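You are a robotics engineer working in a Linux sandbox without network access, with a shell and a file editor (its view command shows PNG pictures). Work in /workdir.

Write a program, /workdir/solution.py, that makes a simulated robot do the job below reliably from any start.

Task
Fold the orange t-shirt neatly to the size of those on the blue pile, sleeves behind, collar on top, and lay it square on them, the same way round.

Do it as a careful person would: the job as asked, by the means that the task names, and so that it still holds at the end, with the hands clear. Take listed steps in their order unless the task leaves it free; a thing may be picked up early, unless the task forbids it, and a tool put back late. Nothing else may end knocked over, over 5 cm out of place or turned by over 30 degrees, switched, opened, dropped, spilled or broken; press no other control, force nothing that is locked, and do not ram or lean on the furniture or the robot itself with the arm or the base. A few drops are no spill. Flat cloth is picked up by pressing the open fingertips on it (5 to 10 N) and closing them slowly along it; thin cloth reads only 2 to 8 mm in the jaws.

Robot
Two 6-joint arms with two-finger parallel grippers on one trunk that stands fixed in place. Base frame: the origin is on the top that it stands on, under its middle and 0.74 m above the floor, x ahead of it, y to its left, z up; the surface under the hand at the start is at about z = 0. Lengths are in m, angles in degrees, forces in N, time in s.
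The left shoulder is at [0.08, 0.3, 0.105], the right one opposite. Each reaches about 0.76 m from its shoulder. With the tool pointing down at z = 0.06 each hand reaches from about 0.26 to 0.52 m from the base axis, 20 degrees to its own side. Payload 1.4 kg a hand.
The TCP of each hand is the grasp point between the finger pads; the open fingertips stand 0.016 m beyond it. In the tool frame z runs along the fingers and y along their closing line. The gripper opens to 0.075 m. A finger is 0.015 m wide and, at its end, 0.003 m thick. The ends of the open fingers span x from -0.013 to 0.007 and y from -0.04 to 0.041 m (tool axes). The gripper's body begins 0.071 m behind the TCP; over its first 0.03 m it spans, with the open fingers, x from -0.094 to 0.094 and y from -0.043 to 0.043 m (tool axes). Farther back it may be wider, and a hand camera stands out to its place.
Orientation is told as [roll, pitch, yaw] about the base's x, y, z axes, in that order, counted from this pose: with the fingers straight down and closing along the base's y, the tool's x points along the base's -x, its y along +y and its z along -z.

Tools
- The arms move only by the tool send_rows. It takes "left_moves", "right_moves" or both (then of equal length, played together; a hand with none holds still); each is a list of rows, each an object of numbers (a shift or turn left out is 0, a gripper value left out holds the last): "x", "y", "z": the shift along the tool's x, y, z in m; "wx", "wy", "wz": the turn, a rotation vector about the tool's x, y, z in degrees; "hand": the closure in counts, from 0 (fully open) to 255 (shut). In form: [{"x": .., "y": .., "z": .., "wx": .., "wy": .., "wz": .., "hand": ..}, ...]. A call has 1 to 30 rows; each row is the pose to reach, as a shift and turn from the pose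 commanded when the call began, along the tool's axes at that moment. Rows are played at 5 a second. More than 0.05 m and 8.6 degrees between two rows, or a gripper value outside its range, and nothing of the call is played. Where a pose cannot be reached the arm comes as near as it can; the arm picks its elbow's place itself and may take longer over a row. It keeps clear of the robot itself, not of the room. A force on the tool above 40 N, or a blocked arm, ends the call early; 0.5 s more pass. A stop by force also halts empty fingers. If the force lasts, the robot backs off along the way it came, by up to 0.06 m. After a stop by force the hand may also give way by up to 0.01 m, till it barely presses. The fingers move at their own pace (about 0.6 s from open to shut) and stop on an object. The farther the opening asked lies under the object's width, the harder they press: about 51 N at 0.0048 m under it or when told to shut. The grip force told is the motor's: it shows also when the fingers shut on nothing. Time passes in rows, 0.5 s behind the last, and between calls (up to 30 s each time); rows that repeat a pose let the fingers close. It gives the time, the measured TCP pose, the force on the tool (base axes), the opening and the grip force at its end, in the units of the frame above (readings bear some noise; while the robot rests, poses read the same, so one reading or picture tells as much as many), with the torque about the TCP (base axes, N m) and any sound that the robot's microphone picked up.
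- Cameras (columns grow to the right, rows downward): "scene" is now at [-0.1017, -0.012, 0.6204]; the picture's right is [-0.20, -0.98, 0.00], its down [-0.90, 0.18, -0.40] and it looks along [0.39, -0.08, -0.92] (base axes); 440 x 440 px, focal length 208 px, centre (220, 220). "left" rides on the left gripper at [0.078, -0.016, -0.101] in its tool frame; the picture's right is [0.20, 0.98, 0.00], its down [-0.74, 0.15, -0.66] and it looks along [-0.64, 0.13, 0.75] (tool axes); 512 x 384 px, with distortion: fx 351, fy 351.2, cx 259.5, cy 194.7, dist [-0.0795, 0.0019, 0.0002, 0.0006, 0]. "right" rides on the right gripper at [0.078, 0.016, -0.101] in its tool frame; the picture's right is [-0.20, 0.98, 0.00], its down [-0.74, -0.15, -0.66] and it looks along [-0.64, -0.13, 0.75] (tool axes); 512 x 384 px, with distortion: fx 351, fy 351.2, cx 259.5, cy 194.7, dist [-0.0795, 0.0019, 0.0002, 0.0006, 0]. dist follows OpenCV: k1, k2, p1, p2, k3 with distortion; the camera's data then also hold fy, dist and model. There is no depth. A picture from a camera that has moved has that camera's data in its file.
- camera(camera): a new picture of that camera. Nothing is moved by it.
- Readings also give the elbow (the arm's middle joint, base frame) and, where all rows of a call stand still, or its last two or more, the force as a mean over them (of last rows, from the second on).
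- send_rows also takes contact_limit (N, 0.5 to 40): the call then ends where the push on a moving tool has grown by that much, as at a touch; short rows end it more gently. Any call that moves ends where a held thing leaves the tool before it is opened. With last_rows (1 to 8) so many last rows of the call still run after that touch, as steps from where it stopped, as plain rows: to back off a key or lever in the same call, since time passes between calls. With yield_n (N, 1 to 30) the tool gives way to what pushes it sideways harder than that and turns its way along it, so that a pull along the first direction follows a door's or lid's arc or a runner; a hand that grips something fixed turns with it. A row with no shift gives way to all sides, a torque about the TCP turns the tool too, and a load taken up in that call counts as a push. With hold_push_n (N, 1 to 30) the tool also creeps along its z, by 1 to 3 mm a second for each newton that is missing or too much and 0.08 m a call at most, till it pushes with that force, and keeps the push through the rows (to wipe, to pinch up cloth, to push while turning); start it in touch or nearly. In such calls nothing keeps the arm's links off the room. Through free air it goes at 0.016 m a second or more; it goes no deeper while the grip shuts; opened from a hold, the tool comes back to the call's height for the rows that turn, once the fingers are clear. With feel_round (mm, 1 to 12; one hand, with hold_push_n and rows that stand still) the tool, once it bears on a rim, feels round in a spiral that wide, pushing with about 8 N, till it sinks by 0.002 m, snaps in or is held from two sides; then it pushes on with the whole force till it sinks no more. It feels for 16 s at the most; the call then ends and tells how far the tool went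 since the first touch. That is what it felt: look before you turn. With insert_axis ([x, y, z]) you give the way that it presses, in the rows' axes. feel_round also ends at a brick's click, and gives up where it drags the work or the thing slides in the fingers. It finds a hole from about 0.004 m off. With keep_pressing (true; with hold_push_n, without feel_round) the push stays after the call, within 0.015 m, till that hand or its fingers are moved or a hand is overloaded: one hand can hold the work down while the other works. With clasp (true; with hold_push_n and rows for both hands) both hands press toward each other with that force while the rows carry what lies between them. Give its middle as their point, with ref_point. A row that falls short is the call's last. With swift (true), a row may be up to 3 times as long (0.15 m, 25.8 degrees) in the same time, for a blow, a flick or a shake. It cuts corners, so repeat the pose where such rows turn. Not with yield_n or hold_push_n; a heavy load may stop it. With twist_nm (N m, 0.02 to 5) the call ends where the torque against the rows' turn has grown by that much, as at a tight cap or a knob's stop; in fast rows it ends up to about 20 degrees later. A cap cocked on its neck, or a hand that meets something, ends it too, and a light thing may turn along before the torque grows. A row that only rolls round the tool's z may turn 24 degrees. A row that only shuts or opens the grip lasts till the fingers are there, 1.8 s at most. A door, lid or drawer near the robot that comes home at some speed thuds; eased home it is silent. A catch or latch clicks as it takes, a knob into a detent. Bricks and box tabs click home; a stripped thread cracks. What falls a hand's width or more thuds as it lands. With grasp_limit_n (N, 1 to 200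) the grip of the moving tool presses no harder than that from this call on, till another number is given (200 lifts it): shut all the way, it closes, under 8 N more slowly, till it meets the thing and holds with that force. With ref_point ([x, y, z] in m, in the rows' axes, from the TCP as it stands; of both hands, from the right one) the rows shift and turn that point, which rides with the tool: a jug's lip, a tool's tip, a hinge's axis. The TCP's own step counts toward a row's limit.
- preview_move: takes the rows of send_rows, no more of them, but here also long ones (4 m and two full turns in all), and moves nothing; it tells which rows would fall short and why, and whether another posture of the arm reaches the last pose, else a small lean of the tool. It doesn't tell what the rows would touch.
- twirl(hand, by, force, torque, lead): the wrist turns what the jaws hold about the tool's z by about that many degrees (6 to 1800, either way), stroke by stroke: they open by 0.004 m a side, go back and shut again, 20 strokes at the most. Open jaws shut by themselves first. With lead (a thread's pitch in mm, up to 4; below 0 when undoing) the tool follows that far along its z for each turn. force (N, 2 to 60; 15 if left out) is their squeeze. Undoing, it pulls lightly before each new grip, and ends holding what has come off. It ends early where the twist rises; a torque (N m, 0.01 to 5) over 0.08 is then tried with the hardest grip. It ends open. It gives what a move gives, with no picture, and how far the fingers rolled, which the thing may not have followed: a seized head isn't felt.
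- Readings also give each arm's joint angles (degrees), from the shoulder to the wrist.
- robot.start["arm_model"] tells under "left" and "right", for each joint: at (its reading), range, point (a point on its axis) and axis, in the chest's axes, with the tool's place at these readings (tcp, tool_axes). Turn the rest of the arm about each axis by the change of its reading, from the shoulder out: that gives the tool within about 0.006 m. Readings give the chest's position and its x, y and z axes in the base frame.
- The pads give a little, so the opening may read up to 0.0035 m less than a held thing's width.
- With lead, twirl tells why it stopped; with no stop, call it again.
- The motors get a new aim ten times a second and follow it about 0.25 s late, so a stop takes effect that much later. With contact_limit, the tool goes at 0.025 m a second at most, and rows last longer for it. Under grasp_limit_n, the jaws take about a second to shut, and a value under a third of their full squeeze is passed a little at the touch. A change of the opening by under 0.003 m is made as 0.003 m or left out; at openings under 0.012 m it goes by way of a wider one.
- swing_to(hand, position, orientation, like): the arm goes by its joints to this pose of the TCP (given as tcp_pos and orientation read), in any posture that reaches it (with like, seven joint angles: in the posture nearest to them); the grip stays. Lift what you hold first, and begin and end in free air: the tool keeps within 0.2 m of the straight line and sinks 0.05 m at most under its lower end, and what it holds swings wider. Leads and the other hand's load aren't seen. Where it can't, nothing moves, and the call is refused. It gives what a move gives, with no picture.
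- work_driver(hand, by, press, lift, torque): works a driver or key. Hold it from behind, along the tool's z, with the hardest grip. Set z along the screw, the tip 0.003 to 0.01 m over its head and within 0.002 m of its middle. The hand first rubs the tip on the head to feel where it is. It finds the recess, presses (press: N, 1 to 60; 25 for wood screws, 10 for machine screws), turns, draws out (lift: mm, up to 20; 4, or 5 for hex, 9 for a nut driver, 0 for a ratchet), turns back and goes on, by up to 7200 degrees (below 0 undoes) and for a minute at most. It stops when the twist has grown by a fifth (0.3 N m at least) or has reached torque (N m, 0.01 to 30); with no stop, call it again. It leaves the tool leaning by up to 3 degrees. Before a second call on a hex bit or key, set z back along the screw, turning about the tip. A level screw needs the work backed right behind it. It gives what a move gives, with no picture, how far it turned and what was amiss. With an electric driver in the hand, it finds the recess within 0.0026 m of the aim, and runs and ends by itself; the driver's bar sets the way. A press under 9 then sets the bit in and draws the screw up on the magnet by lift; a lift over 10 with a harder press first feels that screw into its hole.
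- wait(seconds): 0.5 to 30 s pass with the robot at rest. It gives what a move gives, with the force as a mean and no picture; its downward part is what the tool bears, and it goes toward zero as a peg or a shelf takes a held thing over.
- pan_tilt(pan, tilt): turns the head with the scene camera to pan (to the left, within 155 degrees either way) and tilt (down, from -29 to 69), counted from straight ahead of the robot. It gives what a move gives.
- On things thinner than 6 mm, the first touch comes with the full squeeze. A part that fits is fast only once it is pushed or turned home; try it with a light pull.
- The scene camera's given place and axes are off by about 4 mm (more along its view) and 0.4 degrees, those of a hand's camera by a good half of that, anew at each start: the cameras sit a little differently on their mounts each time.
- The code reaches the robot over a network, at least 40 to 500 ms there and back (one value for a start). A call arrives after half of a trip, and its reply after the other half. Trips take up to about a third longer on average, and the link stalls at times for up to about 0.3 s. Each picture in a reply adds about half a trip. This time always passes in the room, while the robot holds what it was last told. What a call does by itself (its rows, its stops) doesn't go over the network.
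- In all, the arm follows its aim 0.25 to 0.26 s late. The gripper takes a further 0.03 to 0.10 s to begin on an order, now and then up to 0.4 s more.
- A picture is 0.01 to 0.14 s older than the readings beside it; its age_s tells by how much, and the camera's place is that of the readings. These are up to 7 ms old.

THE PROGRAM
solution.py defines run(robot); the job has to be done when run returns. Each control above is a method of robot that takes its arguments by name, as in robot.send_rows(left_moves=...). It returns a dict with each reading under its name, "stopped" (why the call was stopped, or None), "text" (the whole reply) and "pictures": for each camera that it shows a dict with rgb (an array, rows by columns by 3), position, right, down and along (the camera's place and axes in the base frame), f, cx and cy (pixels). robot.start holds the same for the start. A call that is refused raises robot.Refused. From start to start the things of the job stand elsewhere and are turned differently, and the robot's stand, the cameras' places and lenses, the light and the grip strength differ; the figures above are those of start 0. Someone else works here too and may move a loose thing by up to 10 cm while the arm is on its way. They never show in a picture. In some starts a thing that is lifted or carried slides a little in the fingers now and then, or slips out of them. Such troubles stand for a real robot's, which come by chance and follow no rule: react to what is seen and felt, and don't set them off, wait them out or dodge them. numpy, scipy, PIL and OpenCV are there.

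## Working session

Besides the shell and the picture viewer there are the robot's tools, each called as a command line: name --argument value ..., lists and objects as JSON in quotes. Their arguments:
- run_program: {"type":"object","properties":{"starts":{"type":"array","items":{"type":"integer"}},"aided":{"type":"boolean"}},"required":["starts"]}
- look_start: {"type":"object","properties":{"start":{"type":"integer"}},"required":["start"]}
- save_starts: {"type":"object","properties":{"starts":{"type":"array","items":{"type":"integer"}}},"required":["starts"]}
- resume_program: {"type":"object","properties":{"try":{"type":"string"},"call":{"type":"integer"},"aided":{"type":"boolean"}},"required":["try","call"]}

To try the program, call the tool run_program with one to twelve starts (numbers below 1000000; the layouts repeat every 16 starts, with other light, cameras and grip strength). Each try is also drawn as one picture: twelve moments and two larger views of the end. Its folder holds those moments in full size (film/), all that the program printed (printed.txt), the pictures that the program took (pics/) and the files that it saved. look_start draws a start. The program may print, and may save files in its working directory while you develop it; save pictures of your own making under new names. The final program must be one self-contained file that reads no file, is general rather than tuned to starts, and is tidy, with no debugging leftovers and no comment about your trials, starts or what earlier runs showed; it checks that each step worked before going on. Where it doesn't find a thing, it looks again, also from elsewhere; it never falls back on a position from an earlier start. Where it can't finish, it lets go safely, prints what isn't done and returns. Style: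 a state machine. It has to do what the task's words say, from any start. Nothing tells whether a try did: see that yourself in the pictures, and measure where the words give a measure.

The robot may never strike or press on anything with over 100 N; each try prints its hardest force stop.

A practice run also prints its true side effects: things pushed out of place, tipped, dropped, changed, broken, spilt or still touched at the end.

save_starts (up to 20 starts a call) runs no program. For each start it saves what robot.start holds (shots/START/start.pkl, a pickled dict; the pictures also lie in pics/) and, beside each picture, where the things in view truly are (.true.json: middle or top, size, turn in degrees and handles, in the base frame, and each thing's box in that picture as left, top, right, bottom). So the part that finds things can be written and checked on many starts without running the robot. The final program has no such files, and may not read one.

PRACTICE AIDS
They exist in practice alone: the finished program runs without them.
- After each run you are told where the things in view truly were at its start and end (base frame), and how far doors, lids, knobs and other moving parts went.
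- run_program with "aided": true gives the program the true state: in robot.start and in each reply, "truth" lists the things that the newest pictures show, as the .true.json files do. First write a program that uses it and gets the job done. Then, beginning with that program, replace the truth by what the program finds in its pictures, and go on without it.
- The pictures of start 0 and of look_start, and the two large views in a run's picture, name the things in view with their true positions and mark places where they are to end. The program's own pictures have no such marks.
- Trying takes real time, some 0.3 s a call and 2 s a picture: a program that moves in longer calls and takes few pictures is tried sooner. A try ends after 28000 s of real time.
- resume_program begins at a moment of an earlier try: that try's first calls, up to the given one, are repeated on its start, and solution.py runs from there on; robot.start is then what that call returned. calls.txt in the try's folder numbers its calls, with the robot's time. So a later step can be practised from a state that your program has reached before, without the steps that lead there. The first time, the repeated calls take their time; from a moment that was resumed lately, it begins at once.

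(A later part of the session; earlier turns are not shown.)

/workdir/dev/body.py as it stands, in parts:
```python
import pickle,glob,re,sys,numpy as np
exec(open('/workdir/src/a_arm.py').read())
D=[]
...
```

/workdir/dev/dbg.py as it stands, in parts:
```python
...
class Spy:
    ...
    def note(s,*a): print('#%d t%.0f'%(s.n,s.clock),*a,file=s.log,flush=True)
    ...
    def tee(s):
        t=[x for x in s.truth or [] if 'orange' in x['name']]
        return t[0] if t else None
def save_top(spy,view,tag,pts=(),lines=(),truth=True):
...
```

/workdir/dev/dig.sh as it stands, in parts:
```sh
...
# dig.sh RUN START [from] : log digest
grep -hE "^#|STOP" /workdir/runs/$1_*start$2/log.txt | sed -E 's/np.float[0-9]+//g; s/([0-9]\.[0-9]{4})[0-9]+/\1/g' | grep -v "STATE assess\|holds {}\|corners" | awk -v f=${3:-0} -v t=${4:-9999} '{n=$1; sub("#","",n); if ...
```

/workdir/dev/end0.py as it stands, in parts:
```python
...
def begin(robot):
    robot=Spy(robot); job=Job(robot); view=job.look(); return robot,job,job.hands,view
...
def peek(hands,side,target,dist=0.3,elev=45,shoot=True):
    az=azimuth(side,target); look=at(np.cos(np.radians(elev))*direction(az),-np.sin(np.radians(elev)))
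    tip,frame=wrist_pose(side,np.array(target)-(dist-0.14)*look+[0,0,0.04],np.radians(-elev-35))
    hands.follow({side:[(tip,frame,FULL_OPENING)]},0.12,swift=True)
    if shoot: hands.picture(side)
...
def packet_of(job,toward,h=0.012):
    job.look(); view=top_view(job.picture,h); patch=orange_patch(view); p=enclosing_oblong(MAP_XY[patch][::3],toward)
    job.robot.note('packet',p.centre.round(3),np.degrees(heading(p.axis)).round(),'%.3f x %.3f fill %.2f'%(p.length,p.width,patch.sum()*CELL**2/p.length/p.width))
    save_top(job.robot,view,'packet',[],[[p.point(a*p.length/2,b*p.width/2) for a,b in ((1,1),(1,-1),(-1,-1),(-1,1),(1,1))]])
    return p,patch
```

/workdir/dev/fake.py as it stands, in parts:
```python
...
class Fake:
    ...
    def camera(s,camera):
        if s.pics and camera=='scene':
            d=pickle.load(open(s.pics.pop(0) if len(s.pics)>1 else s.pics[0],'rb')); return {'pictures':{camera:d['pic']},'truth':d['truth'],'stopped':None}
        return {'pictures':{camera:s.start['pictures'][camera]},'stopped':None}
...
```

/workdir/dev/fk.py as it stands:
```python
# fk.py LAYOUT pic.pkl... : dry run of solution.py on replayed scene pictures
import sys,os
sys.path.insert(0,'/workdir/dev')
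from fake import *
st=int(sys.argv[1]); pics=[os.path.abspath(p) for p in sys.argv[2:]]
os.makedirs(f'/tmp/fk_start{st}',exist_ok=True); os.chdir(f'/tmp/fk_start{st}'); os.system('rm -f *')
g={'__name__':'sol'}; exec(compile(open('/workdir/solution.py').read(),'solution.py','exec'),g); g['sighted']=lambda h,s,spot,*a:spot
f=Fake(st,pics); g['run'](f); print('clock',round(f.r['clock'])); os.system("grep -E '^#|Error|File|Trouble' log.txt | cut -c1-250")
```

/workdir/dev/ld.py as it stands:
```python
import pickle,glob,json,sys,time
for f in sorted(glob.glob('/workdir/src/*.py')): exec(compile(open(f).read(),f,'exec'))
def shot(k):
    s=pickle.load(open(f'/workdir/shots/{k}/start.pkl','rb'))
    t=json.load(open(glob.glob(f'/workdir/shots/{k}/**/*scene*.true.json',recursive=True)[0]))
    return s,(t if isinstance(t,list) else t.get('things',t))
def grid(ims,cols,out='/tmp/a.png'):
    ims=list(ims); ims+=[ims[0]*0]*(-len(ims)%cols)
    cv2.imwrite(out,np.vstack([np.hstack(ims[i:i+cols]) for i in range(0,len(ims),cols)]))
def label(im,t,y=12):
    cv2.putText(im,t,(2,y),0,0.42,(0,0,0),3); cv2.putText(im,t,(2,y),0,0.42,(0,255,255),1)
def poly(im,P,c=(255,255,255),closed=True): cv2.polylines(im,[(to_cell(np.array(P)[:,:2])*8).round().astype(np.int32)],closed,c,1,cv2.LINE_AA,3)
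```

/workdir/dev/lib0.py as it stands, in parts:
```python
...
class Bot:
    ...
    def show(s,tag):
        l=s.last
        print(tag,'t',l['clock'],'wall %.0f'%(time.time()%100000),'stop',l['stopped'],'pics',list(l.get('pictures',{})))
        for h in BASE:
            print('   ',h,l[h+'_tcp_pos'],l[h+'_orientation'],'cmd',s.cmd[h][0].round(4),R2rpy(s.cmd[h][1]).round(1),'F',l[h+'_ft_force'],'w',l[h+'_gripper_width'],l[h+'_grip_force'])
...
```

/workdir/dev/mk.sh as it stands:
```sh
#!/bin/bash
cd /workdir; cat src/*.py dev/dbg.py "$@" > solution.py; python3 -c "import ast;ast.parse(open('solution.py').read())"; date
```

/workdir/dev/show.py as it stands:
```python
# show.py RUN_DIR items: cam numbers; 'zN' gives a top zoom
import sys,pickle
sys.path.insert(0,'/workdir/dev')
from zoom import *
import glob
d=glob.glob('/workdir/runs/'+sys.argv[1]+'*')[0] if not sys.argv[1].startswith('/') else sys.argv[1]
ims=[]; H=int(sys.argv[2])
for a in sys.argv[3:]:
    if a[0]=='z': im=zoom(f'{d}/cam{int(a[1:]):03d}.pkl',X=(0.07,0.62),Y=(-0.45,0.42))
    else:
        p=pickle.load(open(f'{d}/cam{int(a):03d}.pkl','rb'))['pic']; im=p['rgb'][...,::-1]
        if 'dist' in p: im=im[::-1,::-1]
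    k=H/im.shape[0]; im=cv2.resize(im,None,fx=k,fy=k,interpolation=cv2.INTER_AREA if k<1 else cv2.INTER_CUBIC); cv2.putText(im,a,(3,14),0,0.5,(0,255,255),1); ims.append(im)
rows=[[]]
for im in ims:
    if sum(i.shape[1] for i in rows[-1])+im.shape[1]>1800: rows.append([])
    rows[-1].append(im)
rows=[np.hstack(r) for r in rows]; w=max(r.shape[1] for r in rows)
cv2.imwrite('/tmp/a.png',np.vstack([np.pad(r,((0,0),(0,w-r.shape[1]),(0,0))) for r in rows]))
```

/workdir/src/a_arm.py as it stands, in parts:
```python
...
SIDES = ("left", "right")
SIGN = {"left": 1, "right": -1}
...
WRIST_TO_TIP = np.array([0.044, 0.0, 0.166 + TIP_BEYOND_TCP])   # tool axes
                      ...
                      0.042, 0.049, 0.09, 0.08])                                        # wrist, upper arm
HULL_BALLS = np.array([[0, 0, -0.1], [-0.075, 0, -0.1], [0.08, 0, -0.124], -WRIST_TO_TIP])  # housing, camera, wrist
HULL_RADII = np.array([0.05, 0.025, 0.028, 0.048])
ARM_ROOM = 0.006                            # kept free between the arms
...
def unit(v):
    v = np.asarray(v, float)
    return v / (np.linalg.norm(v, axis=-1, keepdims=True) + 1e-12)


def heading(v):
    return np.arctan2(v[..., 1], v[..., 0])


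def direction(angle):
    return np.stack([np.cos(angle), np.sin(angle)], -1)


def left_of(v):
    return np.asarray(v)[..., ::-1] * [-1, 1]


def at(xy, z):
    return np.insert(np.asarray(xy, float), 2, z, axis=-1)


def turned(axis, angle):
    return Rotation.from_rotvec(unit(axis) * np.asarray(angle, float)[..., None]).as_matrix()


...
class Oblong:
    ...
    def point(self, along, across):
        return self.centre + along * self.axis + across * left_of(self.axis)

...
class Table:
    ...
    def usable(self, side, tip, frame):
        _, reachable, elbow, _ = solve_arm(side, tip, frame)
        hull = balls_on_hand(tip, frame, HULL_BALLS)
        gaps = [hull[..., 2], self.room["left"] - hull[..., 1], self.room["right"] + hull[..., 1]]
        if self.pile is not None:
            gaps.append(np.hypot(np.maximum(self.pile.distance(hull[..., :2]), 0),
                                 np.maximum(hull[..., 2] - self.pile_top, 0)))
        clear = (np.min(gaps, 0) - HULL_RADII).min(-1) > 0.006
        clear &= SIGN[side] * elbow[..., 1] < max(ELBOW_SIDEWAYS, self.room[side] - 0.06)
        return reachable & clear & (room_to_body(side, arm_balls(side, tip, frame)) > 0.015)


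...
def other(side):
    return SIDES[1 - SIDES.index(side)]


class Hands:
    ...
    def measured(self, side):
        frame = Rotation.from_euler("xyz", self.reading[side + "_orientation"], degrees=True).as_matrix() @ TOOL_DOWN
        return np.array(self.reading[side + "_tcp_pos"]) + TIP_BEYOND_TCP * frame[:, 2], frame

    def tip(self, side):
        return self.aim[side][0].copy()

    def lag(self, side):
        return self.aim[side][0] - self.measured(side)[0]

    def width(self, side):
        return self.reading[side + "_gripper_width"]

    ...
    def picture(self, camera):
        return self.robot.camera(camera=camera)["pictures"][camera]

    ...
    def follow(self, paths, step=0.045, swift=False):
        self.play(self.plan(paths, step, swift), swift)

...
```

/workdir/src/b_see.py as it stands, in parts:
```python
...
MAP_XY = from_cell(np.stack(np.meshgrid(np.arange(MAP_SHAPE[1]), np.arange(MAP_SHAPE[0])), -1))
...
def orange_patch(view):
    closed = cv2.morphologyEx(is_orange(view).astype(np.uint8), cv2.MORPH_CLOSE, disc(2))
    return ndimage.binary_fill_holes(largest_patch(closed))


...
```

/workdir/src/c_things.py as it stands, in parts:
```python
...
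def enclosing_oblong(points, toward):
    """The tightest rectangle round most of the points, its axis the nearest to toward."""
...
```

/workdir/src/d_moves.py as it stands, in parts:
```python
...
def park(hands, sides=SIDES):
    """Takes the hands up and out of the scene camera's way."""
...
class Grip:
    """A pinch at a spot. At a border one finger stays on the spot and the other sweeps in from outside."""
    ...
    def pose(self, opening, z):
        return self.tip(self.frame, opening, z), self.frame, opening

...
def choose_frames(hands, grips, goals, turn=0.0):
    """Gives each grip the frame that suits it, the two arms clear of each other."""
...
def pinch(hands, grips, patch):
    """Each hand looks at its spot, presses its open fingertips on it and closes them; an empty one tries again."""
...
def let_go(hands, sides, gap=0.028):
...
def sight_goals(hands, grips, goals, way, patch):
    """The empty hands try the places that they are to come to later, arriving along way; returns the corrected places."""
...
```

```bash
cd /workdir && ls runs/038_start11/*.pkl runs/070_start33/*.pkl runs/063_start11/*.pkl | xargs -n1 basename | tr '\n' ' '; cat > /tmp/v.py <<'EOF'
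import sys,glob,pickle,cv2,numpy as np
ims=[]
for a in sys.argv[2:]:
    r,n=a.split(':'); p=pickle.load(open(glob.glob(f'/workdir/runs/{r}_*/cam{int(n):03d}.pkl')[0],'rb'))['pic']; im=p['rgb'][...,::-1]
    if 'dist' in p: im=im[::-1,::-1]
    H=int(sys.argv[1]); im=cv2.resize(im,(H*4//3,H),interpolation=cv2.INTER_AREA); cv2.putText(im,a,(3,14),0,0.5,(0,255,255),1); ims.append(im)
c=min(len(ims),1800//(H*4//3)); ims+=[ims[0]*0]*(-len(ims)%c)
cv2.imwrite('/tmp/a.png',np.vstack([np.hstack(ims[i:i+c]) for i in range(0,len(ims),c)]))
EOF
cp /tmp/v.py dev/cams.py; python3 dev/cams.py 330 038:13 038:15 038:16 038:21
```

```text
cam008.pkl cam013.pkl cam015.pkl cam016.pkl cam019.pkl cam021.pkl cam005.pkl cam007.pkl cam009.pkl cam010.pkl cam013.pkl cam015.pkl cam018.pkl cam004.pkl cam007.pkl cam008.pkl cam012.pkl cam016.pkl cam018.pkl 
```

View /tmp/a.png

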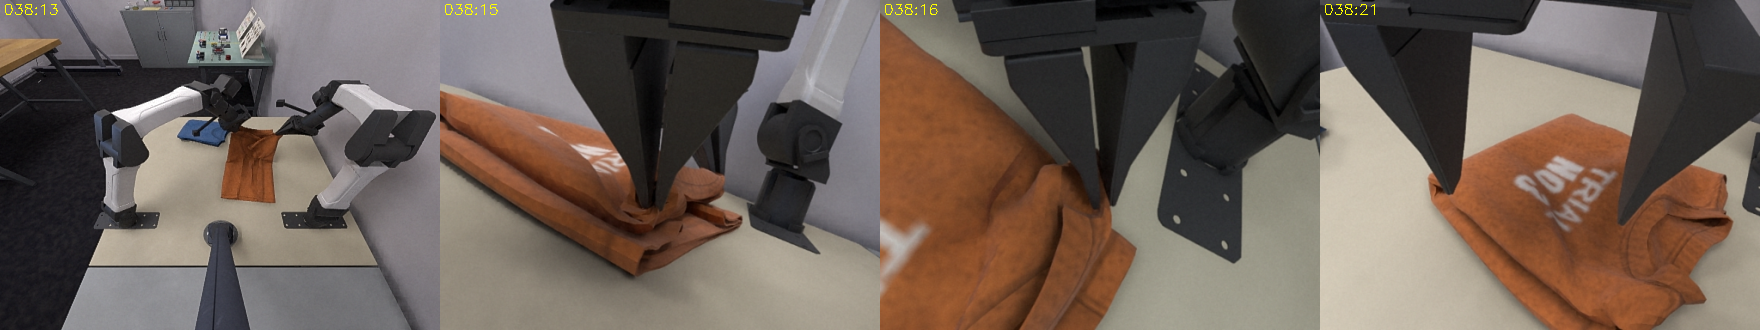

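```bash
cd /workdir && ls runs/071_start33/*.pkl | xargs -n1 basename | tr '\n' ' '; python3 dev/show.py 070 400 15 z18; cp /tmp/a.png /tmp/b.png; python3 dev/show.py 071 400 z$(ls runs/071_start33/cam*.pkl | tail -1 | sed 's/.*cam0*//; s/.pkl//'); python3 -c "
import cv2,numpy as np
cv2.imwrite('/tmp/a.png',np.hstack([cv2.imread('/tmp/b.png'),cv2.imread('/tmp/a.png')]))"
```

```text
cam004.pkl cam005.pkl cam008.pkl cam012.pkl cam014.pkl cam016.pkl cam018.pkl cam020.pkl cam023.pkl Traceback (most recent call last):
  File "/workdir/dev/show.py", line 11, in <module>
    p=pickle.load(open(f'{d}/cam{int(a):03d}.pkl','rb'))['pic']; im=p['rgb'][...,::-1]
                  ~~~~^^^^^^^^^^^^^^^^^^^^^^^^^^^^^^^^^
FileNotFoundError: [Errno 2] No such file or directory: '/workdir/runs/070_start33/cam015.pkl'
Traceback (most recent call last):
  File "<string>", line 3, in <module>
    cv2.imwrite('/tmp/a.png',np.hstack([cv2.imread('/tmp/b.png'),cv2.imread('/tmp/a.png')]))
                             ~~~~~~~~~^^^^^^^^^^^^^^^^^^^^^^^^^^^^^^^^^^^^^^^^^^^^^^^^^^^^^
ValueError: all the input array dimensions except for the concatenation axis must match exactly, but along dimension 0, the array at index 0 has size 330 and the array at index 1 has size 400
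```

View /tmp/a.png

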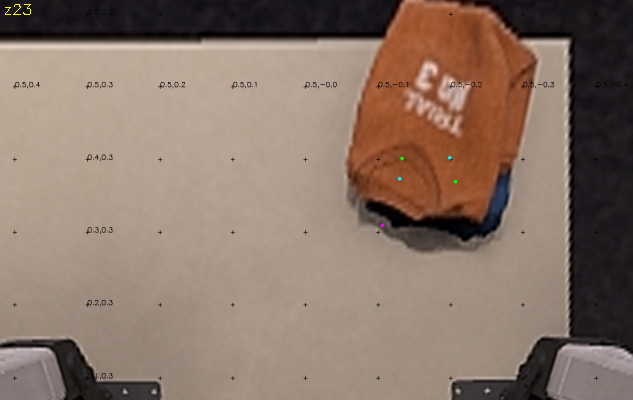

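```bash
cd /workdir && cat > dev/e2.py <<'EOF'
def fold_back2(hands, goals, way, travel, low, comb):
    taut = {side: 0.004 * unit(goals[side] - goals[other(side)]) for side in SIDES}
    paths={}
    for side in SIDES:
        spot=hands.tip(side)[:2]; ahead=spot+(travel-0.3)*way; goal=goals[side]
        paths[side]=[(at(spot,0.05),None,None)]+[(at(goal+back/0.3*(ahead-goal)+taut[side],z),None,None) for back,z in ((0.3, 0.13), (0.2, 0.175), (0.1, 0.15), (0.03, 0.08), (0, low))]
    hands.follow({s:p[:2] for s,p in paths.items()},0.035); hands.picture('scene')
    hands.follow({s:p[2:] for s,p in paths.items()},0.035)
    for s in SIDES: hands.picture(s)
    hands.follow({side: [(hands.tip(side) + at(ahead * way, up), None, opening) for ahead, up, opening in comb] for side in SIDES})
def run(robot):
    robot,job,hands,view=begin(robot)
    try:
        patch=orange_patch(view); strip=enclosing_oblong(MAP_XY[patch][::3],[-0.4,-1]); a=strip.axis; D=0.12; V=0.036
        grips={s:Grip(strip.point(strip.length/2-V,-SIGN[s]*(strip.width/2-0.026)),-direction(heading(a)-SIGN[s]*np.radians(15)),opening=0.042,slack=15) for s in SIDES}
        save_top(robot,view,'strip',[g.spot for g in grips.values()])
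        travel=strip.length-V-0.02-D
        goals={s:g.spot-travel*a for s,g in grips.items()}
        choose_frames(hands,grips,goals); robot.note(goals, 'hem', strip.point(-strip.length/2+D,0))
        goals=sight_goals(hands,grips,goals,-a,patch)
        pinch(hands,grips,patch)
        fold_back2(hands,goals,-a,travel,0.028,((0,0,0),(0.012,0,0.026),(0.012,0,0.026),(0.026,0.002,0.026),(0.04,0.012,0.026),(0.048,0.05,0.026)))
        p,_=packet_of(job,a)
        peek(hands,'right',at(p.centre,0.02),0.3,40); park(hands)
    except Exception as e:
        robot.note('EXC',traceback.format_exc()); print('EXC',e)
EOF
dev/mk.sh dev/end0.py dev/e2.py
```

```text
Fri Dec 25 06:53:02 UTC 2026
```

resume_program --try "068_start33" --call 106 --aided true

```text
start 33: the program ran to its end; ended at 220 s after 26 calls; force stops 0; side effects: none; picture: runs/075_start33/film.png
truly, at the start (base frame, m): orange t-shirt middle [0.357, 0.169, 0.028], its own corners (two of the hem, then the upper outer ends) [[0.418, 0.147, 0.002], [0.396, 0.236, 0.002], [0.367, 0.265, 0.001], [0.395, 0.084, 0.001]], the middle of its top edge [0.258, 0.197, 0.002], 20% lying open; folded blue t-shirt middle [0.404, -0.183, 0.031], turned 81.0 degrees; folded blue t-shirt middle [0.394, -0.181, 0.01], turned 78.0 degrees
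truly, at the end (base frame, m): orange t-shirt middle [0.271, 0.216, 0.012], its own corners (two of the hem, then the upper outer ends) [[0.263, 0.322, 0.009], [0.339, 0.288, 0.011], [0.253, 0.234, 0.005], [0.306, 0.233, 0.022]], the middle of its top edge [0.317, 0.256, 0.029], 29% lying open; folded blue t-shirt middle [0.396, -0.168, 0.031], turned 72.0 degrees; folded blue t-shirt middle [0.393, -0.177, 0.01], turned 77.0 degrees
```

```bash
cd /workdir && grep -E "^#|camera" runs/075*/log.txt | cut -c1-200 | tail -12; python3 dev/show.py 075 330 17 19 20 z23 25
```

```text
  12 camera t201.4 w18 left oc [[0.32, 0.398, 0.018], [0.399, 0.355, 0.011], [0.193, 0.119, 0.019], [0.231, 0.066, 0.01]] neck [0.182, -0.002, 0.002] open 0.57 top 0.038
#12 t201 shift left [0.006 0.022] fit 0.94 lag [-0.0023  0.0008  0.0002] tilt 7
  13 camera t201.4 w19 right oc [[0.32, 0.398, 0.018], [0.399, 0.355, 0.011], [0.193, 0.119, 0.019], [0.231, 0.066, 0.01]] neck [0.182, -0.002, 0.002] open 0.57 top 0.038
#13 t201 shift right [-0.006 -0.004] fit 0.97 lag [ 0.0018 -0.0009 -0.0024] tilt 25
#14 t204 touch {'left': ([-0.0011, 0.0015, -0.0083], 7.3), 'right': ([0.0003, -0.0024, -0.0222], 12.9)}
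#15 t206 held {'left': 0.0022, 'right': 0.0024}
  17 camera t207.9 w52 scene oc [[0.259, 0.325, 0.018], [0.341, 0.283, 0.011], [0.157, 0.063, 0.06], [0.194, 0.013, 0.076]] neck [0.16, -0.028, 0.126] open 0.49 top 0.143
  19 camera t211.6 w74 left oc [[0.263, 0.321, 0.013], [0.34, 0.285, 0.011], [0.253, 0.234, 0.005], [0.306, 0.231, 0.019]] neck [0.301, 0.238, 0.033] open 0.28 top 0.043
  20 camera t211.6 w76 right oc [[0.263, 0.321, 0.013], [0.34, 0.285, 0.011], [0.253, 0.234, 0.005], [0.306, 0.231, 0.019]] neck [0.301, 0.238, 0.033] open 0.28 top 0.043
  23 camera t216.5 w99 scene oc [[0.263, 0.322, 0.009], [0.339, 0.288, 0.011], [0.253, 0.234, 0.005], [0.306, 0.233, 0.022]] neck [0.317, 0.256, 0.029] open 0.29 top 0.055
#23 t216 packet [0.27  0.218] -114.0 0.195 x 0.213 fill 1.00
  25 camera t218.4 w102 right oc [[0.263, 0.322, 0.009], [0.339, 0.288, 0.011], [0.253, 0.234, 0.005], [0.306, 0.233, 0.022]] neck [0.317, 0.256, 0.029] open 0.29 top 0.055
```

View /tmp/a.png

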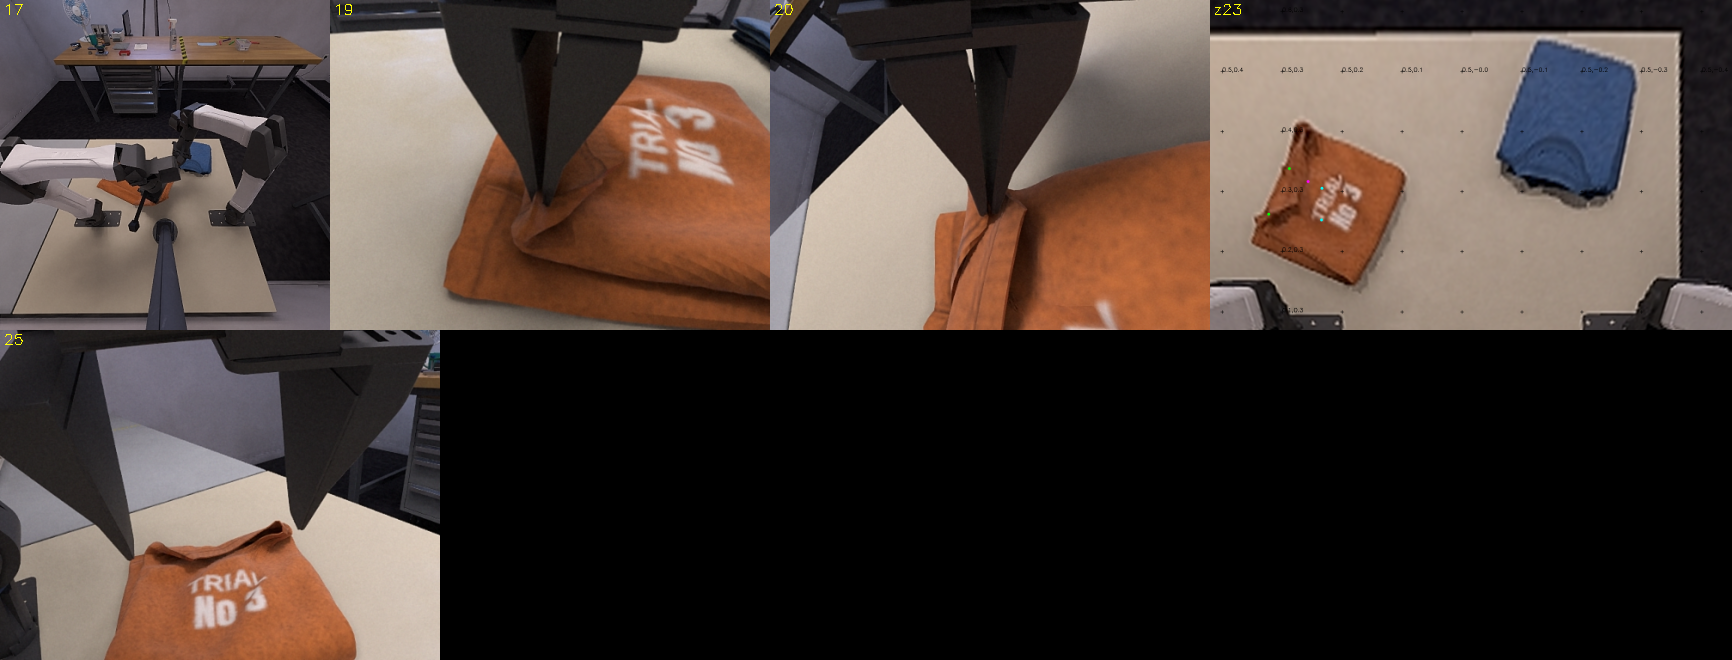

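```bash
cd /workdir && grep -E "^  (11|14|15|16) " runs/075*/log.txt | cut -c1-220; cat > /tmp/t.py <<'EOF'
exec(open('/workdir/dev/ld.py').read())
for n in (12,13):
    p=pickle.load(open(f'/workdir/runs/075_start33/cam{n:03d}.pkl','rb'))['pic']; print(n,np.round(p['position'],3),np.round(p['along'],2))
EOF
python3 /tmp/t.py; ls runs/075_start33/film; python3 - <<'EOF'
import cv2,glob
f=sorted(glob.glob('/workdir/runs/075_start33/film/*')); ims=[cv2.imread(x) for x in f]; print([i.shape for i in ims][:2])
EOF
```

```text
  11 send_rows t201.4 w17 L [0.1138, 0.05, 0.0463] F[-1.5, 3.8, -1.0] w0.0420 g0 R [0.2527, -0.02, 0.0474] F[-6.5, -3.7, -0.7] w0.0424 g0 n=2
  14 send_rows t203.6 w25 L [0.1175, 0.0718, 0.0188] F[-0.6, -0.8, 7.3] w0.0420 g0 R [0.249, -0.023, 0.0312] F[1.4, 1.7, 12.9] w0.0422 g0 n=5
  15 send_rows t206.4 w41 L [0.1226, 0.0924, 0.0356] F[0.8, -0.6, -3.6] w0.0022 g50 R [0.2533, -0.0076, 0.0348] F[-1.4, -1.8, -1.9] w0.0024 g48 n=10
  16 send_rows t207.9 w49 L [0.1012, 0.0552, 0.1449] F[-0.1, 3.8, -3.4] w0.0022 g50 R [0.233, -0.0484, 0.1449] F[-1.5, 0.3, -3.4] w0.0024 g47 n=4
12 [0.024 0.072 0.136] [ 0.72 -0.17 -0.67]
13 [ 0.227 -0.006  0.173] [ 0.25 -0.12 -0.96]
00_184s.png
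01_184s.png
02_184s.png
03_187s.png
04_197s.png
05_197s.png
06_208s.png
07_208s.png
08_208s.png
09_217s.png
10_217s.png
11_220s.png
[(400, 640, 3), (400, 640, 3)]
```

```bash
cd /workdir && ls runs/070_start33/*.pkl | xargs -n1 basename | tr '\n' ' '; grep -E "^#|camera|^  1[2-9]" runs/070*/log.txt | cut -c1-190 | tail -16; python3 dev/show.py 070 380 $(ls runs/070_start33/cam*.pkl | tail -2 | head -1 | sed 's/.*cam0*//; s/.pkl//' | sed 's/^/z/') $(ls runs/070_start33/cam*.pkl | tail -1 | sed 's/.*cam0*//; s/.pkl//'); cp /tmp/a.png /tmp/b.png; python3 - <<'EOF'
import pickle,cv2,numpy as np
p=pickle.load(open('/workdir/runs/075_start33/cam019.pkl','rb'))['pic']['rgb'][::-1,::-1,::-1]
cv2.imwrite('/tmp/a.png',np.hstack([cv2.imread('/tmp/b.png'),p[:380]]))
EOF
```

```text
cam004.pkl cam007.pkl cam008.pkl cam012.pkl cam016.pkl cam018.pkl #4 t187 strip [0.2698175  0.19377333] -117.3014094863518 0.4292088991088909 0.1979975629361722
  7 camera t194.7 w10 left oc [[0.32, 0.398, 0.018], [0.399, 0.355, 0.011], [0.193, 0.119, 0.019], [0.231, 0.066, 0.01]] neck [0.182, -0.002, 0.002] open 0.57 top 0.038
#7 t195 shift left [0.006 0.024] fit 0.94 lag [ 0.0012  0.0021 -0.0012] tilt 4
  8 camera t194.7 w11 right oc [[0.32, 0.398, 0.018], [0.399, 0.355, 0.011], [0.193, 0.119, 0.019], [0.231, 0.066, 0.01]] neck [0.182, -0.002, 0.002] open 0.57 top 0.038
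#8 t195 shift right [-0.006 -0.006] fit 0.98 lag [-0.0012 -0.0004 -0.0025] tilt 20
#9 t197 touch {'left': ([0.0024, 0.0023, -0.0089], 8.7), 'right': ([-0.0015, -0.0011, -0.0118], 5.4)}
#10 t200 held {'left': 0.004, 'right': 0.0038}
  12 camera t202.6 w42 scene oc [[0.251, 0.259, 0.018], [0.332, 0.217, 0.011], [0.181, 0.091, 0.168], [0.22, 0.056, 0.214]] neck [0.187, 0.017, 0.25] open 0.33 top 0.265
  13 send_rows t206.5 w60 L [0.2411, 0.3172, 0.0403] F[-0.3, 2.4, 4.2] w0.0040 g32 R [0.3654, 0.2056, 0.0365] F[-7.7, -8.5, -0.3] w0.0038 g50 n=15
  14 send_rows t209.0 w70 L [0.2511, 0.3528, 0.1159] F[-2.5, 0.2, -4.0] w0.0248 g0 R [0.3822, 0.2368, 0.1201] F[8.2, 8.1, 2.0] w0.0248 g0 n=8
  15 send_rows t210.9 w73 L [0.3822, 0.3105, 0.3433] F[-1.0, -0.6, -0.5] w0.0750 g0 R [0.387, -0.3074, 0.3443] F[0.4, 2.9, -4.6] w0.0748 g0 n=6
  16 camera t210.9 w74 scene oc [[0.256, 0.269, 0.008], [0.334, 0.234, 0.011], [0.264, 0.232, 0.005], [0.333, 0.261, 0.007]] neck [0.356, 0.331, 0.002] open 0.33 top 0.043
#16 t211 packet [0.29  0.222] -113.0 0.242 x 0.211 fill 0.95
  17 send_rows t213.1 w75 R [0.206, 0.0476, 0.1059] F[0.8, 1.8, 2.2] w0.0748 g0 n=5
  18 camera t213.1 w76 right oc [[0.256, 0.269, 0.008], [0.334, 0.234, 0.011], [0.264, 0.232, 0.005], [0.333, 0.261, 0.007]] neck [0.356, 0.331, 0.002] open 0.33 top 0.043
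  19 send_rows t215.0 w77 R [0.3824, -0.3086, 0.3468] F[-1.5, 2.3, -7.7] w0.0748 g0 n=5
```

View /tmp/a.png

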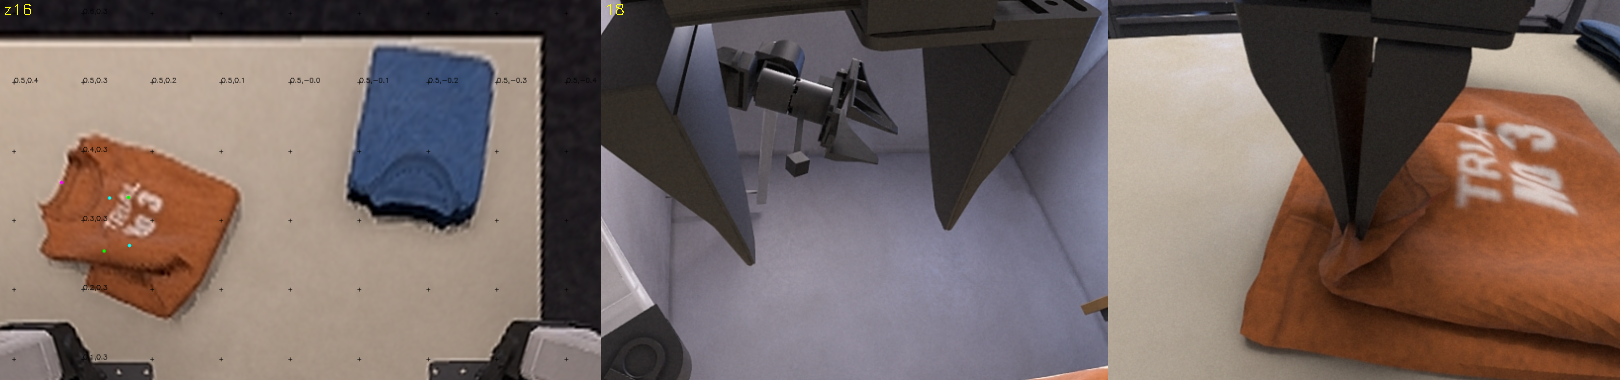

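```bash
cd /workdir && python3 - <<'EOF'
p='src/a_arm.py'; s=open(p).read()
s=s.replace('''HULL_BALLS = np.array([[0, 0, -0.1], [-0.075, 0, -0.1], [0.08, 0, -0.124], -WRIST_TO_TIP])  # housing, camera, wrist
HULL_RADII = np.array([0.05, 0.025, 0.028, 0.048])''','''HULL_BALLS = np.array([[0, 0, -0.1], [-0.075, 0.035, -0.1], [-0.075, -0.035, -0.1], [0.08, 0, -0.124], -WRIST_TO_TIP])
HULL_RADII = np.array([0.05, 0.025, 0.025, 0.028, 0.048])                               # housing, camera, wrist''')
s=s.replace('''                                 np.maximum(hull[..., 2] - self.pile_top, 0)))''','''                                 np.maximum(hull[..., 2] - self.pile_top, 0)) - 0.008)''')
open(p,'w').write(s)
EOF
cat > dev/e4.py <<'EOF'
def run(robot):
    robot,job,hands,view=begin(robot)
    try:
        patch=orange_patch(view); strip=enclosing_oblong(MAP_XY[patch][::3],[-0.4,-1]); a=strip.axis; D=0.12; V=0.036; way=-a
        grips={s:Grip(strip.point(strip.length/2-V,-SIGN[s]*(strip.width/2-0.026)),-direction(heading(a)-SIGN[s]*np.radians(15)),opening=0.042,slack=15) for s in SIDES}
        travel=strip.length-V-0.02-D
        goals={s:g.spot-travel*a for s,g in grips.items()}; mid=(goals['left']+goals['right'])/2
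        choose_frames(hands,grips,goals)
        goals={'left':goals['left']+[-0.01,0.004],'right':goals['right']+[0,0.002]}
        pinch(hands,grips,patch)
        spot={s:hands.tip(s)[:2] for s in SIDES}; F={s:hands.aim[s][1] for s in SIDES}
        out={s:unit(goals[s]-goals[other(s)]) for s in SIDES}
        def go(back,z,taut=0.004,lean=0,cam='left'):
            hands.follow({s:[(at(goals[s]+back/0.3*(spot[s]+(travel-0.3)*way-goals[s])+taut*out[s],z),turned(at(left_of(way),0),np.radians(lean))@F[s],None)] for s in SIDES},0.035)
            hands.picture(cam); n=np.array(robot.tee()['neck']) if robot.tee() else np.zeros(3); robot.note('back %.2f z %.3f taut %.3f lean %d: neck behind hands %.3f above %.3f'%(back,z,taut,lean,(n[:2]-mid)@way+back,n[2]-z),[hands.width(s) for s in SIDES])
        hands.follow({s:[(at(spot[s],0.05),None,None)] for s in SIDES})
        go(0.3,0.13); go(0.2,0.175); go(0.1,0.15); go(0.1,0.15,-0.008); go(0.03,0.08,-0.008); go(0,0.04,-0.008); go(0,0.04,0.004); go(0,0.04,0.004,25);go(0,0.04,0.004,-25); go(-0.02,0.04); go(-0.02,0.04,0.01)
        hands.follow({s:[(hands.tip(s)+[0,0,z],None,0.06) for z in (0,0,0.02,0.06)] for s in SIDES})
        p,_=packet_of(job,a)
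    except Exception as e:
        robot.note('EXC',traceback.format_exc()); print('EXC',e)
EOF
dev/mk.sh dev/end0.py dev/e4.py; python3 dev/fk.py 1 runs/072_start33/cam004.pkl | tail -4
```

```text
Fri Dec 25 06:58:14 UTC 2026
#29 t24 back -0.02 z 0.040 taut 0.004 lean 0: neck behind hands -0.310 above -0.038 [0.003, 0.003]
#31 t25 back -0.02 z 0.040 taut 0.010 lean 0: neck behind hands -0.310 above -0.038 [0.003, 0.003]
#34 t29 packet [0.266 0.192] -117.0 0.426 x 0.196 fill 1.00
clock 29
```

resume_program --try "068_start33" --call 106 --aided true

```text
start 33: the program ran to its end; ended at 225 s after 36 calls; force stops 0; side effects: none; picture: runs/076_start33/film.png
truly, at the start (base frame, m): orange t-shirt middle [0.357, 0.169, 0.028], its own corners (two of the hem, then the upper outer ends) [[0.418, 0.147, 0.002], [0.396, 0.236, 0.002], [0.367, 0.265, 0.001], [0.395, 0.084, 0.001]], the middle of its top edge [0.258, 0.197, 0.002], 20% lying open; folded blue t-shirt middle [0.404, -0.183, 0.031], turned 81.0 degrees; folded blue t-shirt middle [0.394, -0.181, 0.01], turned 78.0 degrees
truly, at the end (base frame, m): orange t-shirt middle [0.281, 0.226, 0.013], its own corners (two of the hem, then the upper outer ends) [[0.267, 0.332, 0.009], [0.347, 0.296, 0.011], [0.277, 0.228, 0.005], [0.311, 0.24, 0.022]], the middle of its top edge [0.31, 0.255, 0.033], 28% lying open; folded blue t-shirt middle [0.404, -0.183, 0.031], turned 81.0 degrees; folded blue t-shirt middle [0.394, -0.181, 0.01], turned 78.0 degrees
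```

```bash
cd /workdir && grep -E "^#" runs/076*/log.txt | cut -c1-200 | tail -16; python3 dev/show.py 076 250 13 15 17 19 21 23 25 27 29 31 33 z36
```

```text
#7 t196 shift left [0.004 0.024] fit 0.94 lag [-0.      0.0013 -0.001 ] tilt 16
#8 t196 shift right [-0.004 -0.006] fit 0.98 lag [-0.0009 -0.0003 -0.0029] tilt 14
#9 t199 touch {'left': ([0.0002, 0.0038, -0.0064], 6.1), 'right': ([-0.0037, -0.0019, -0.0127], 6.3)}
#10 t202 held {'left': 0.0024, 'right': 0.0054}
#13 t204 back 0.30 z 0.130 taut 0.004 lean 0: neck behind hands -0.026 above -0.001 [0.0022, 0.0054]
#15 t206 back 0.20 z 0.175 taut 0.004 lean 0: neck behind hands -0.027 above 0.000 [0.0022, 0.0054]
#17 t207 back 0.10 z 0.150 taut 0.004 lean 0: neck behind hands -0.026 above -0.005 [0.0022, 0.0054]
#19 t209 back 0.10 z 0.150 taut -0.008 lean 0: neck behind hands -0.028 above -0.031 [0.0022, 0.0054]
#21 t210 back 0.03 z 0.080 taut -0.008 lean 0: neck behind hands -0.029 above -0.024 [0.0022, 0.0054]
#23 t212 back 0.00 z 0.040 taut -0.008 lean 0: neck behind hands -0.025 above -0.014 [0.0022, 0.0054]
#25 t213 back 0.00 z 0.040 taut 0.004 lean 0: neck behind hands -0.024 above -0.002 [0.0022, 0.0054]
#27 t215 back 0.00 z 0.040 taut 0.004 lean 25: neck behind hands -0.017 above 0.000 [0.0022, 0.0054]
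#29 t217 back 0.00 z 0.040 taut 0.004 lean -25: neck behind hands -0.025 above -0.008 [0.0022, 0.0054]
#31 t219 back -0.02 z 0.040 taut 0.004 lean 0: neck behind hands -0.022 above 0.006 [0.0022, 0.0052]
#33 t221 back -0.02 z 0.040 taut 0.010 lean 0: neck behind hands -0.015 above 0.006 [0.0022, 0.0052]
#36 t225 packet [0.28  0.227] -114.0 0.195 x 0.221 fill 0.99
```

View /tmp/a.png

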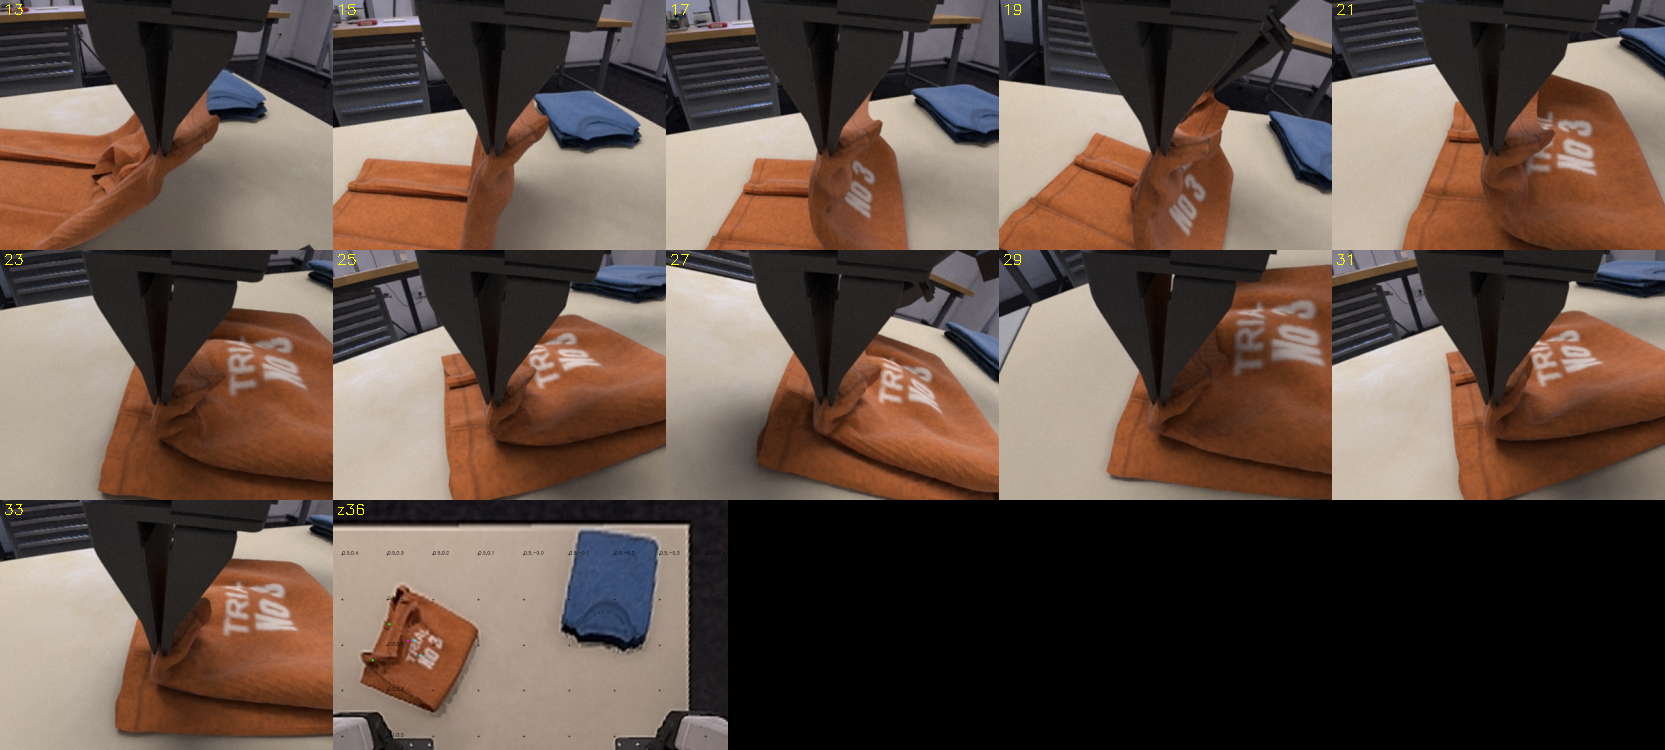

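```bash
cd /workdir && cat > dev/e5.py <<'EOF'
def cross(robot,job,hands,view,V=0.036,Q=0.02,D=0.12):
    patch=orange_patch(view); strip=enclosing_oblong(MAP_XY[patch][::3],[-0.4,-1]); a=strip.axis; way=-a
    grips={s:Grip(strip.point(strip.length/2-V,-SIGN[s]*(strip.width/2-0.026)),-direction(heading(a)-SIGN[s]*np.radians(15)),opening=0.042,slack=15) for s in SIDES}
    travel=strip.length-V-Q-D
    goals={s:g.spot-travel*a for s,g in grips.items()}; mid=(goals['left']+goals['right'])/2
    choose_frames(hands,grips,goals)
    goals={'left':goals['left']+[-0.01,0.004],'right':goals['right']+[0,0.002]}
    pinch(hands,grips,patch)
    spot={s:hands.tip(s)[:2] for s in SIDES}; out={s:unit(goals[s]-goals[other(s)]) for s in SIDES}
    hands.follow({s:[(at(spot[s],0.05),None,None)]+[(at(goals[s]+back/0.3*(spot[s]+(travel-0.3)*way-goals[s])+0.005*out[s],z),None,None) for back,z in ((0.3,0.13),(0.2,0.175),(0.1,0.15),(0.03,0.08),(0,0.032))] for s in SIDES},0.035)
    let_go(hands,SIDES,0.035)
    return a
def rake(robot,job,hands,p,side,up=0.004):
    a=p.axis; start=p.point(-p.length/2+0.085,0); end=p.point(-p.length/2-0.03,0)
    g=Grip(start,left_of(a),opening=0.055,slack=10,border=False); choose_frames(hands,{side:g},{side:end})
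    hands.follow({side:[g.pose(0.055,z) for z in (0.12,0.05)]},0.12,swift=True)
    hands.follow({side:[g.pose(0.055,z) for z in (0.03,0.015,0.004,0.004)]})
    z=hands.measured(side)[0][2]; robot.note('touch z %.4f'%z,hands.lag(side),hands.reading[side+'_ft_force']); hands.picture(side)
    hands.follow({side:[(at(start,z+up+0.003),None,None),(at(start,z+up),None,None),(at((start+end)/2,z+up),None,None)]},0.02); robot.note('z %.4f'%hands.measured(side)[0][2]); hands.picture(side)
    hands.follow({side:[(at(end,z+up),None,None),(at(end-0.01*a,z+0.04),None,None)]},0.02)
def run(robot):
    robot,job,hands,view=begin(robot)
    try:
        a=cross(robot,job,hands,view)
        p,_=packet_of(job,a)
        rake(robot,job,hands,p,'left')
        p,_=packet_of(job,a)
        peek(hands,'right',at(p.centre,0.02),0.3,40); park(hands)
    except Exception as e:
        robot.note('EXC',traceback.format_exc()); print('EXC',e)
EOF
dev/mk.sh dev/end0.py dev/e5.py; python3 dev/fk.py 1 runs/072_start33/cam004.pkl runs/076_start33/cam036.pkl| tail -4
cat > dev/cl.sh <<'EOF'
#!/bin/bash
# cl.sh H first : notes + all pictures of the newest run from call 'first' on (scene pictures as top zoom)
cd /workdir; d=$(ls -d runs/* | tail -1); echo $d
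grep -E "^#|STOP|REFUSED|\| [a-z]|Trouble|camera.*scene" $d/log.txt | awk -v f=${2:-0} '{n=$1; sub("#","",n); if (n+0>=f) print}' | sed -E 's/np.float[0-9]+//g; s/([0-9]\.[0-9]{4})[0-9]+/\1/g' | cut -c1-220
items=$(grep -E "^  [0-9]+ camera" $d/log.txt | awk -v f=${2:-0} '{if ($1+0>=f) printf "%s%s ", ($5=="scene"?"z":""), $1}')
python3 dev/show.py $(pwd)/$d $1 $items
EOF
chmod +x dev/cl.sh
```

```text
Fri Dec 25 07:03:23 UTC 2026
#14 t19 touch z 0.0040 [-8.84416299e-07  5.47609460e-06 -1.00000000e-05] [0.9, -0.4, -0.3]
#16 t21 z 0.0080
#20 t24 packet [0.28  0.227] -114.0 0.195 x 0.221 fill 0.99
clock 28
```

resume_program --try "068_start33" --call 106 --aided true

```text
start 33: the program ran to its end; ended at 224 s after 25 calls; force stops 0; side effects: none; picture: runs/077_start33/film.png
truly, at the start (base frame, m): orange t-shirt middle [0.357, 0.169, 0.028], its own corners (two of the hem, then the upper outer ends) [[0.418, 0.147, 0.002], [0.396, 0.236, 0.002], [0.367, 0.265, 0.001], [0.395, 0.084, 0.001]], the middle of its top edge [0.258, 0.197, 0.002], 20% lying open; folded blue t-shirt middle [0.404, -0.183, 0.031], turned 81.0 degrees; folded blue t-shirt middle [0.394, -0.181, 0.01], turned 78.0 degrees
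truly, at the end (base frame, m): orange t-shirt middle [0.28, 0.225, 0.011], its own corners (two of the hem, then the upper outer ends) [[0.272, 0.331, 0.008], [0.351, 0.289, 0.01], [0.274, 0.246, 0.005], [0.319, 0.24, 0.015]], the middle of its top edge [0.346, 0.318, 0.003], 31% lying open; folded blue t-shirt middle [0.404, -0.183, 0.031], turned 81.0 degrees; folded blue t-shirt middle [0.394, -0.181, 0.01], turned 78.0 degrees
```

```bash
cd /workdir && dev/cl.sh 280 11
```

```text
runs/077_start33
  14 camera t210.8 w116 scene oc [[0.266, 0.318, 0.009], [0.344, 0.28, 0.011], [0.27, 0.234, 0.005], [0.313, 0.229, 0.022]] neck [0.337, 0.308, 0.005] open 0.3 top 0.034
#14 t211 packet [0.277 0.219] -114.0 0.212 x 0.215 fill 0.99
#16 t214 touch z 0.0081 [-0.0004 -0.0005 -0.0041] [0.7, 0.3, 3.6]
#18 t216 z 0.0122
  22 camera t220.1 w152 scene oc [[0.272, 0.331, 0.008], [0.351, 0.289, 0.01], [0.274, 0.246, 0.005], [0.319, 0.24, 0.015]] neck [0.346, 0.318, 0.003] open 0.31 top 0.034
#22 t220 packet [0.283 0.233] -117.0 0.213 x 0.217 fill 0.99
```

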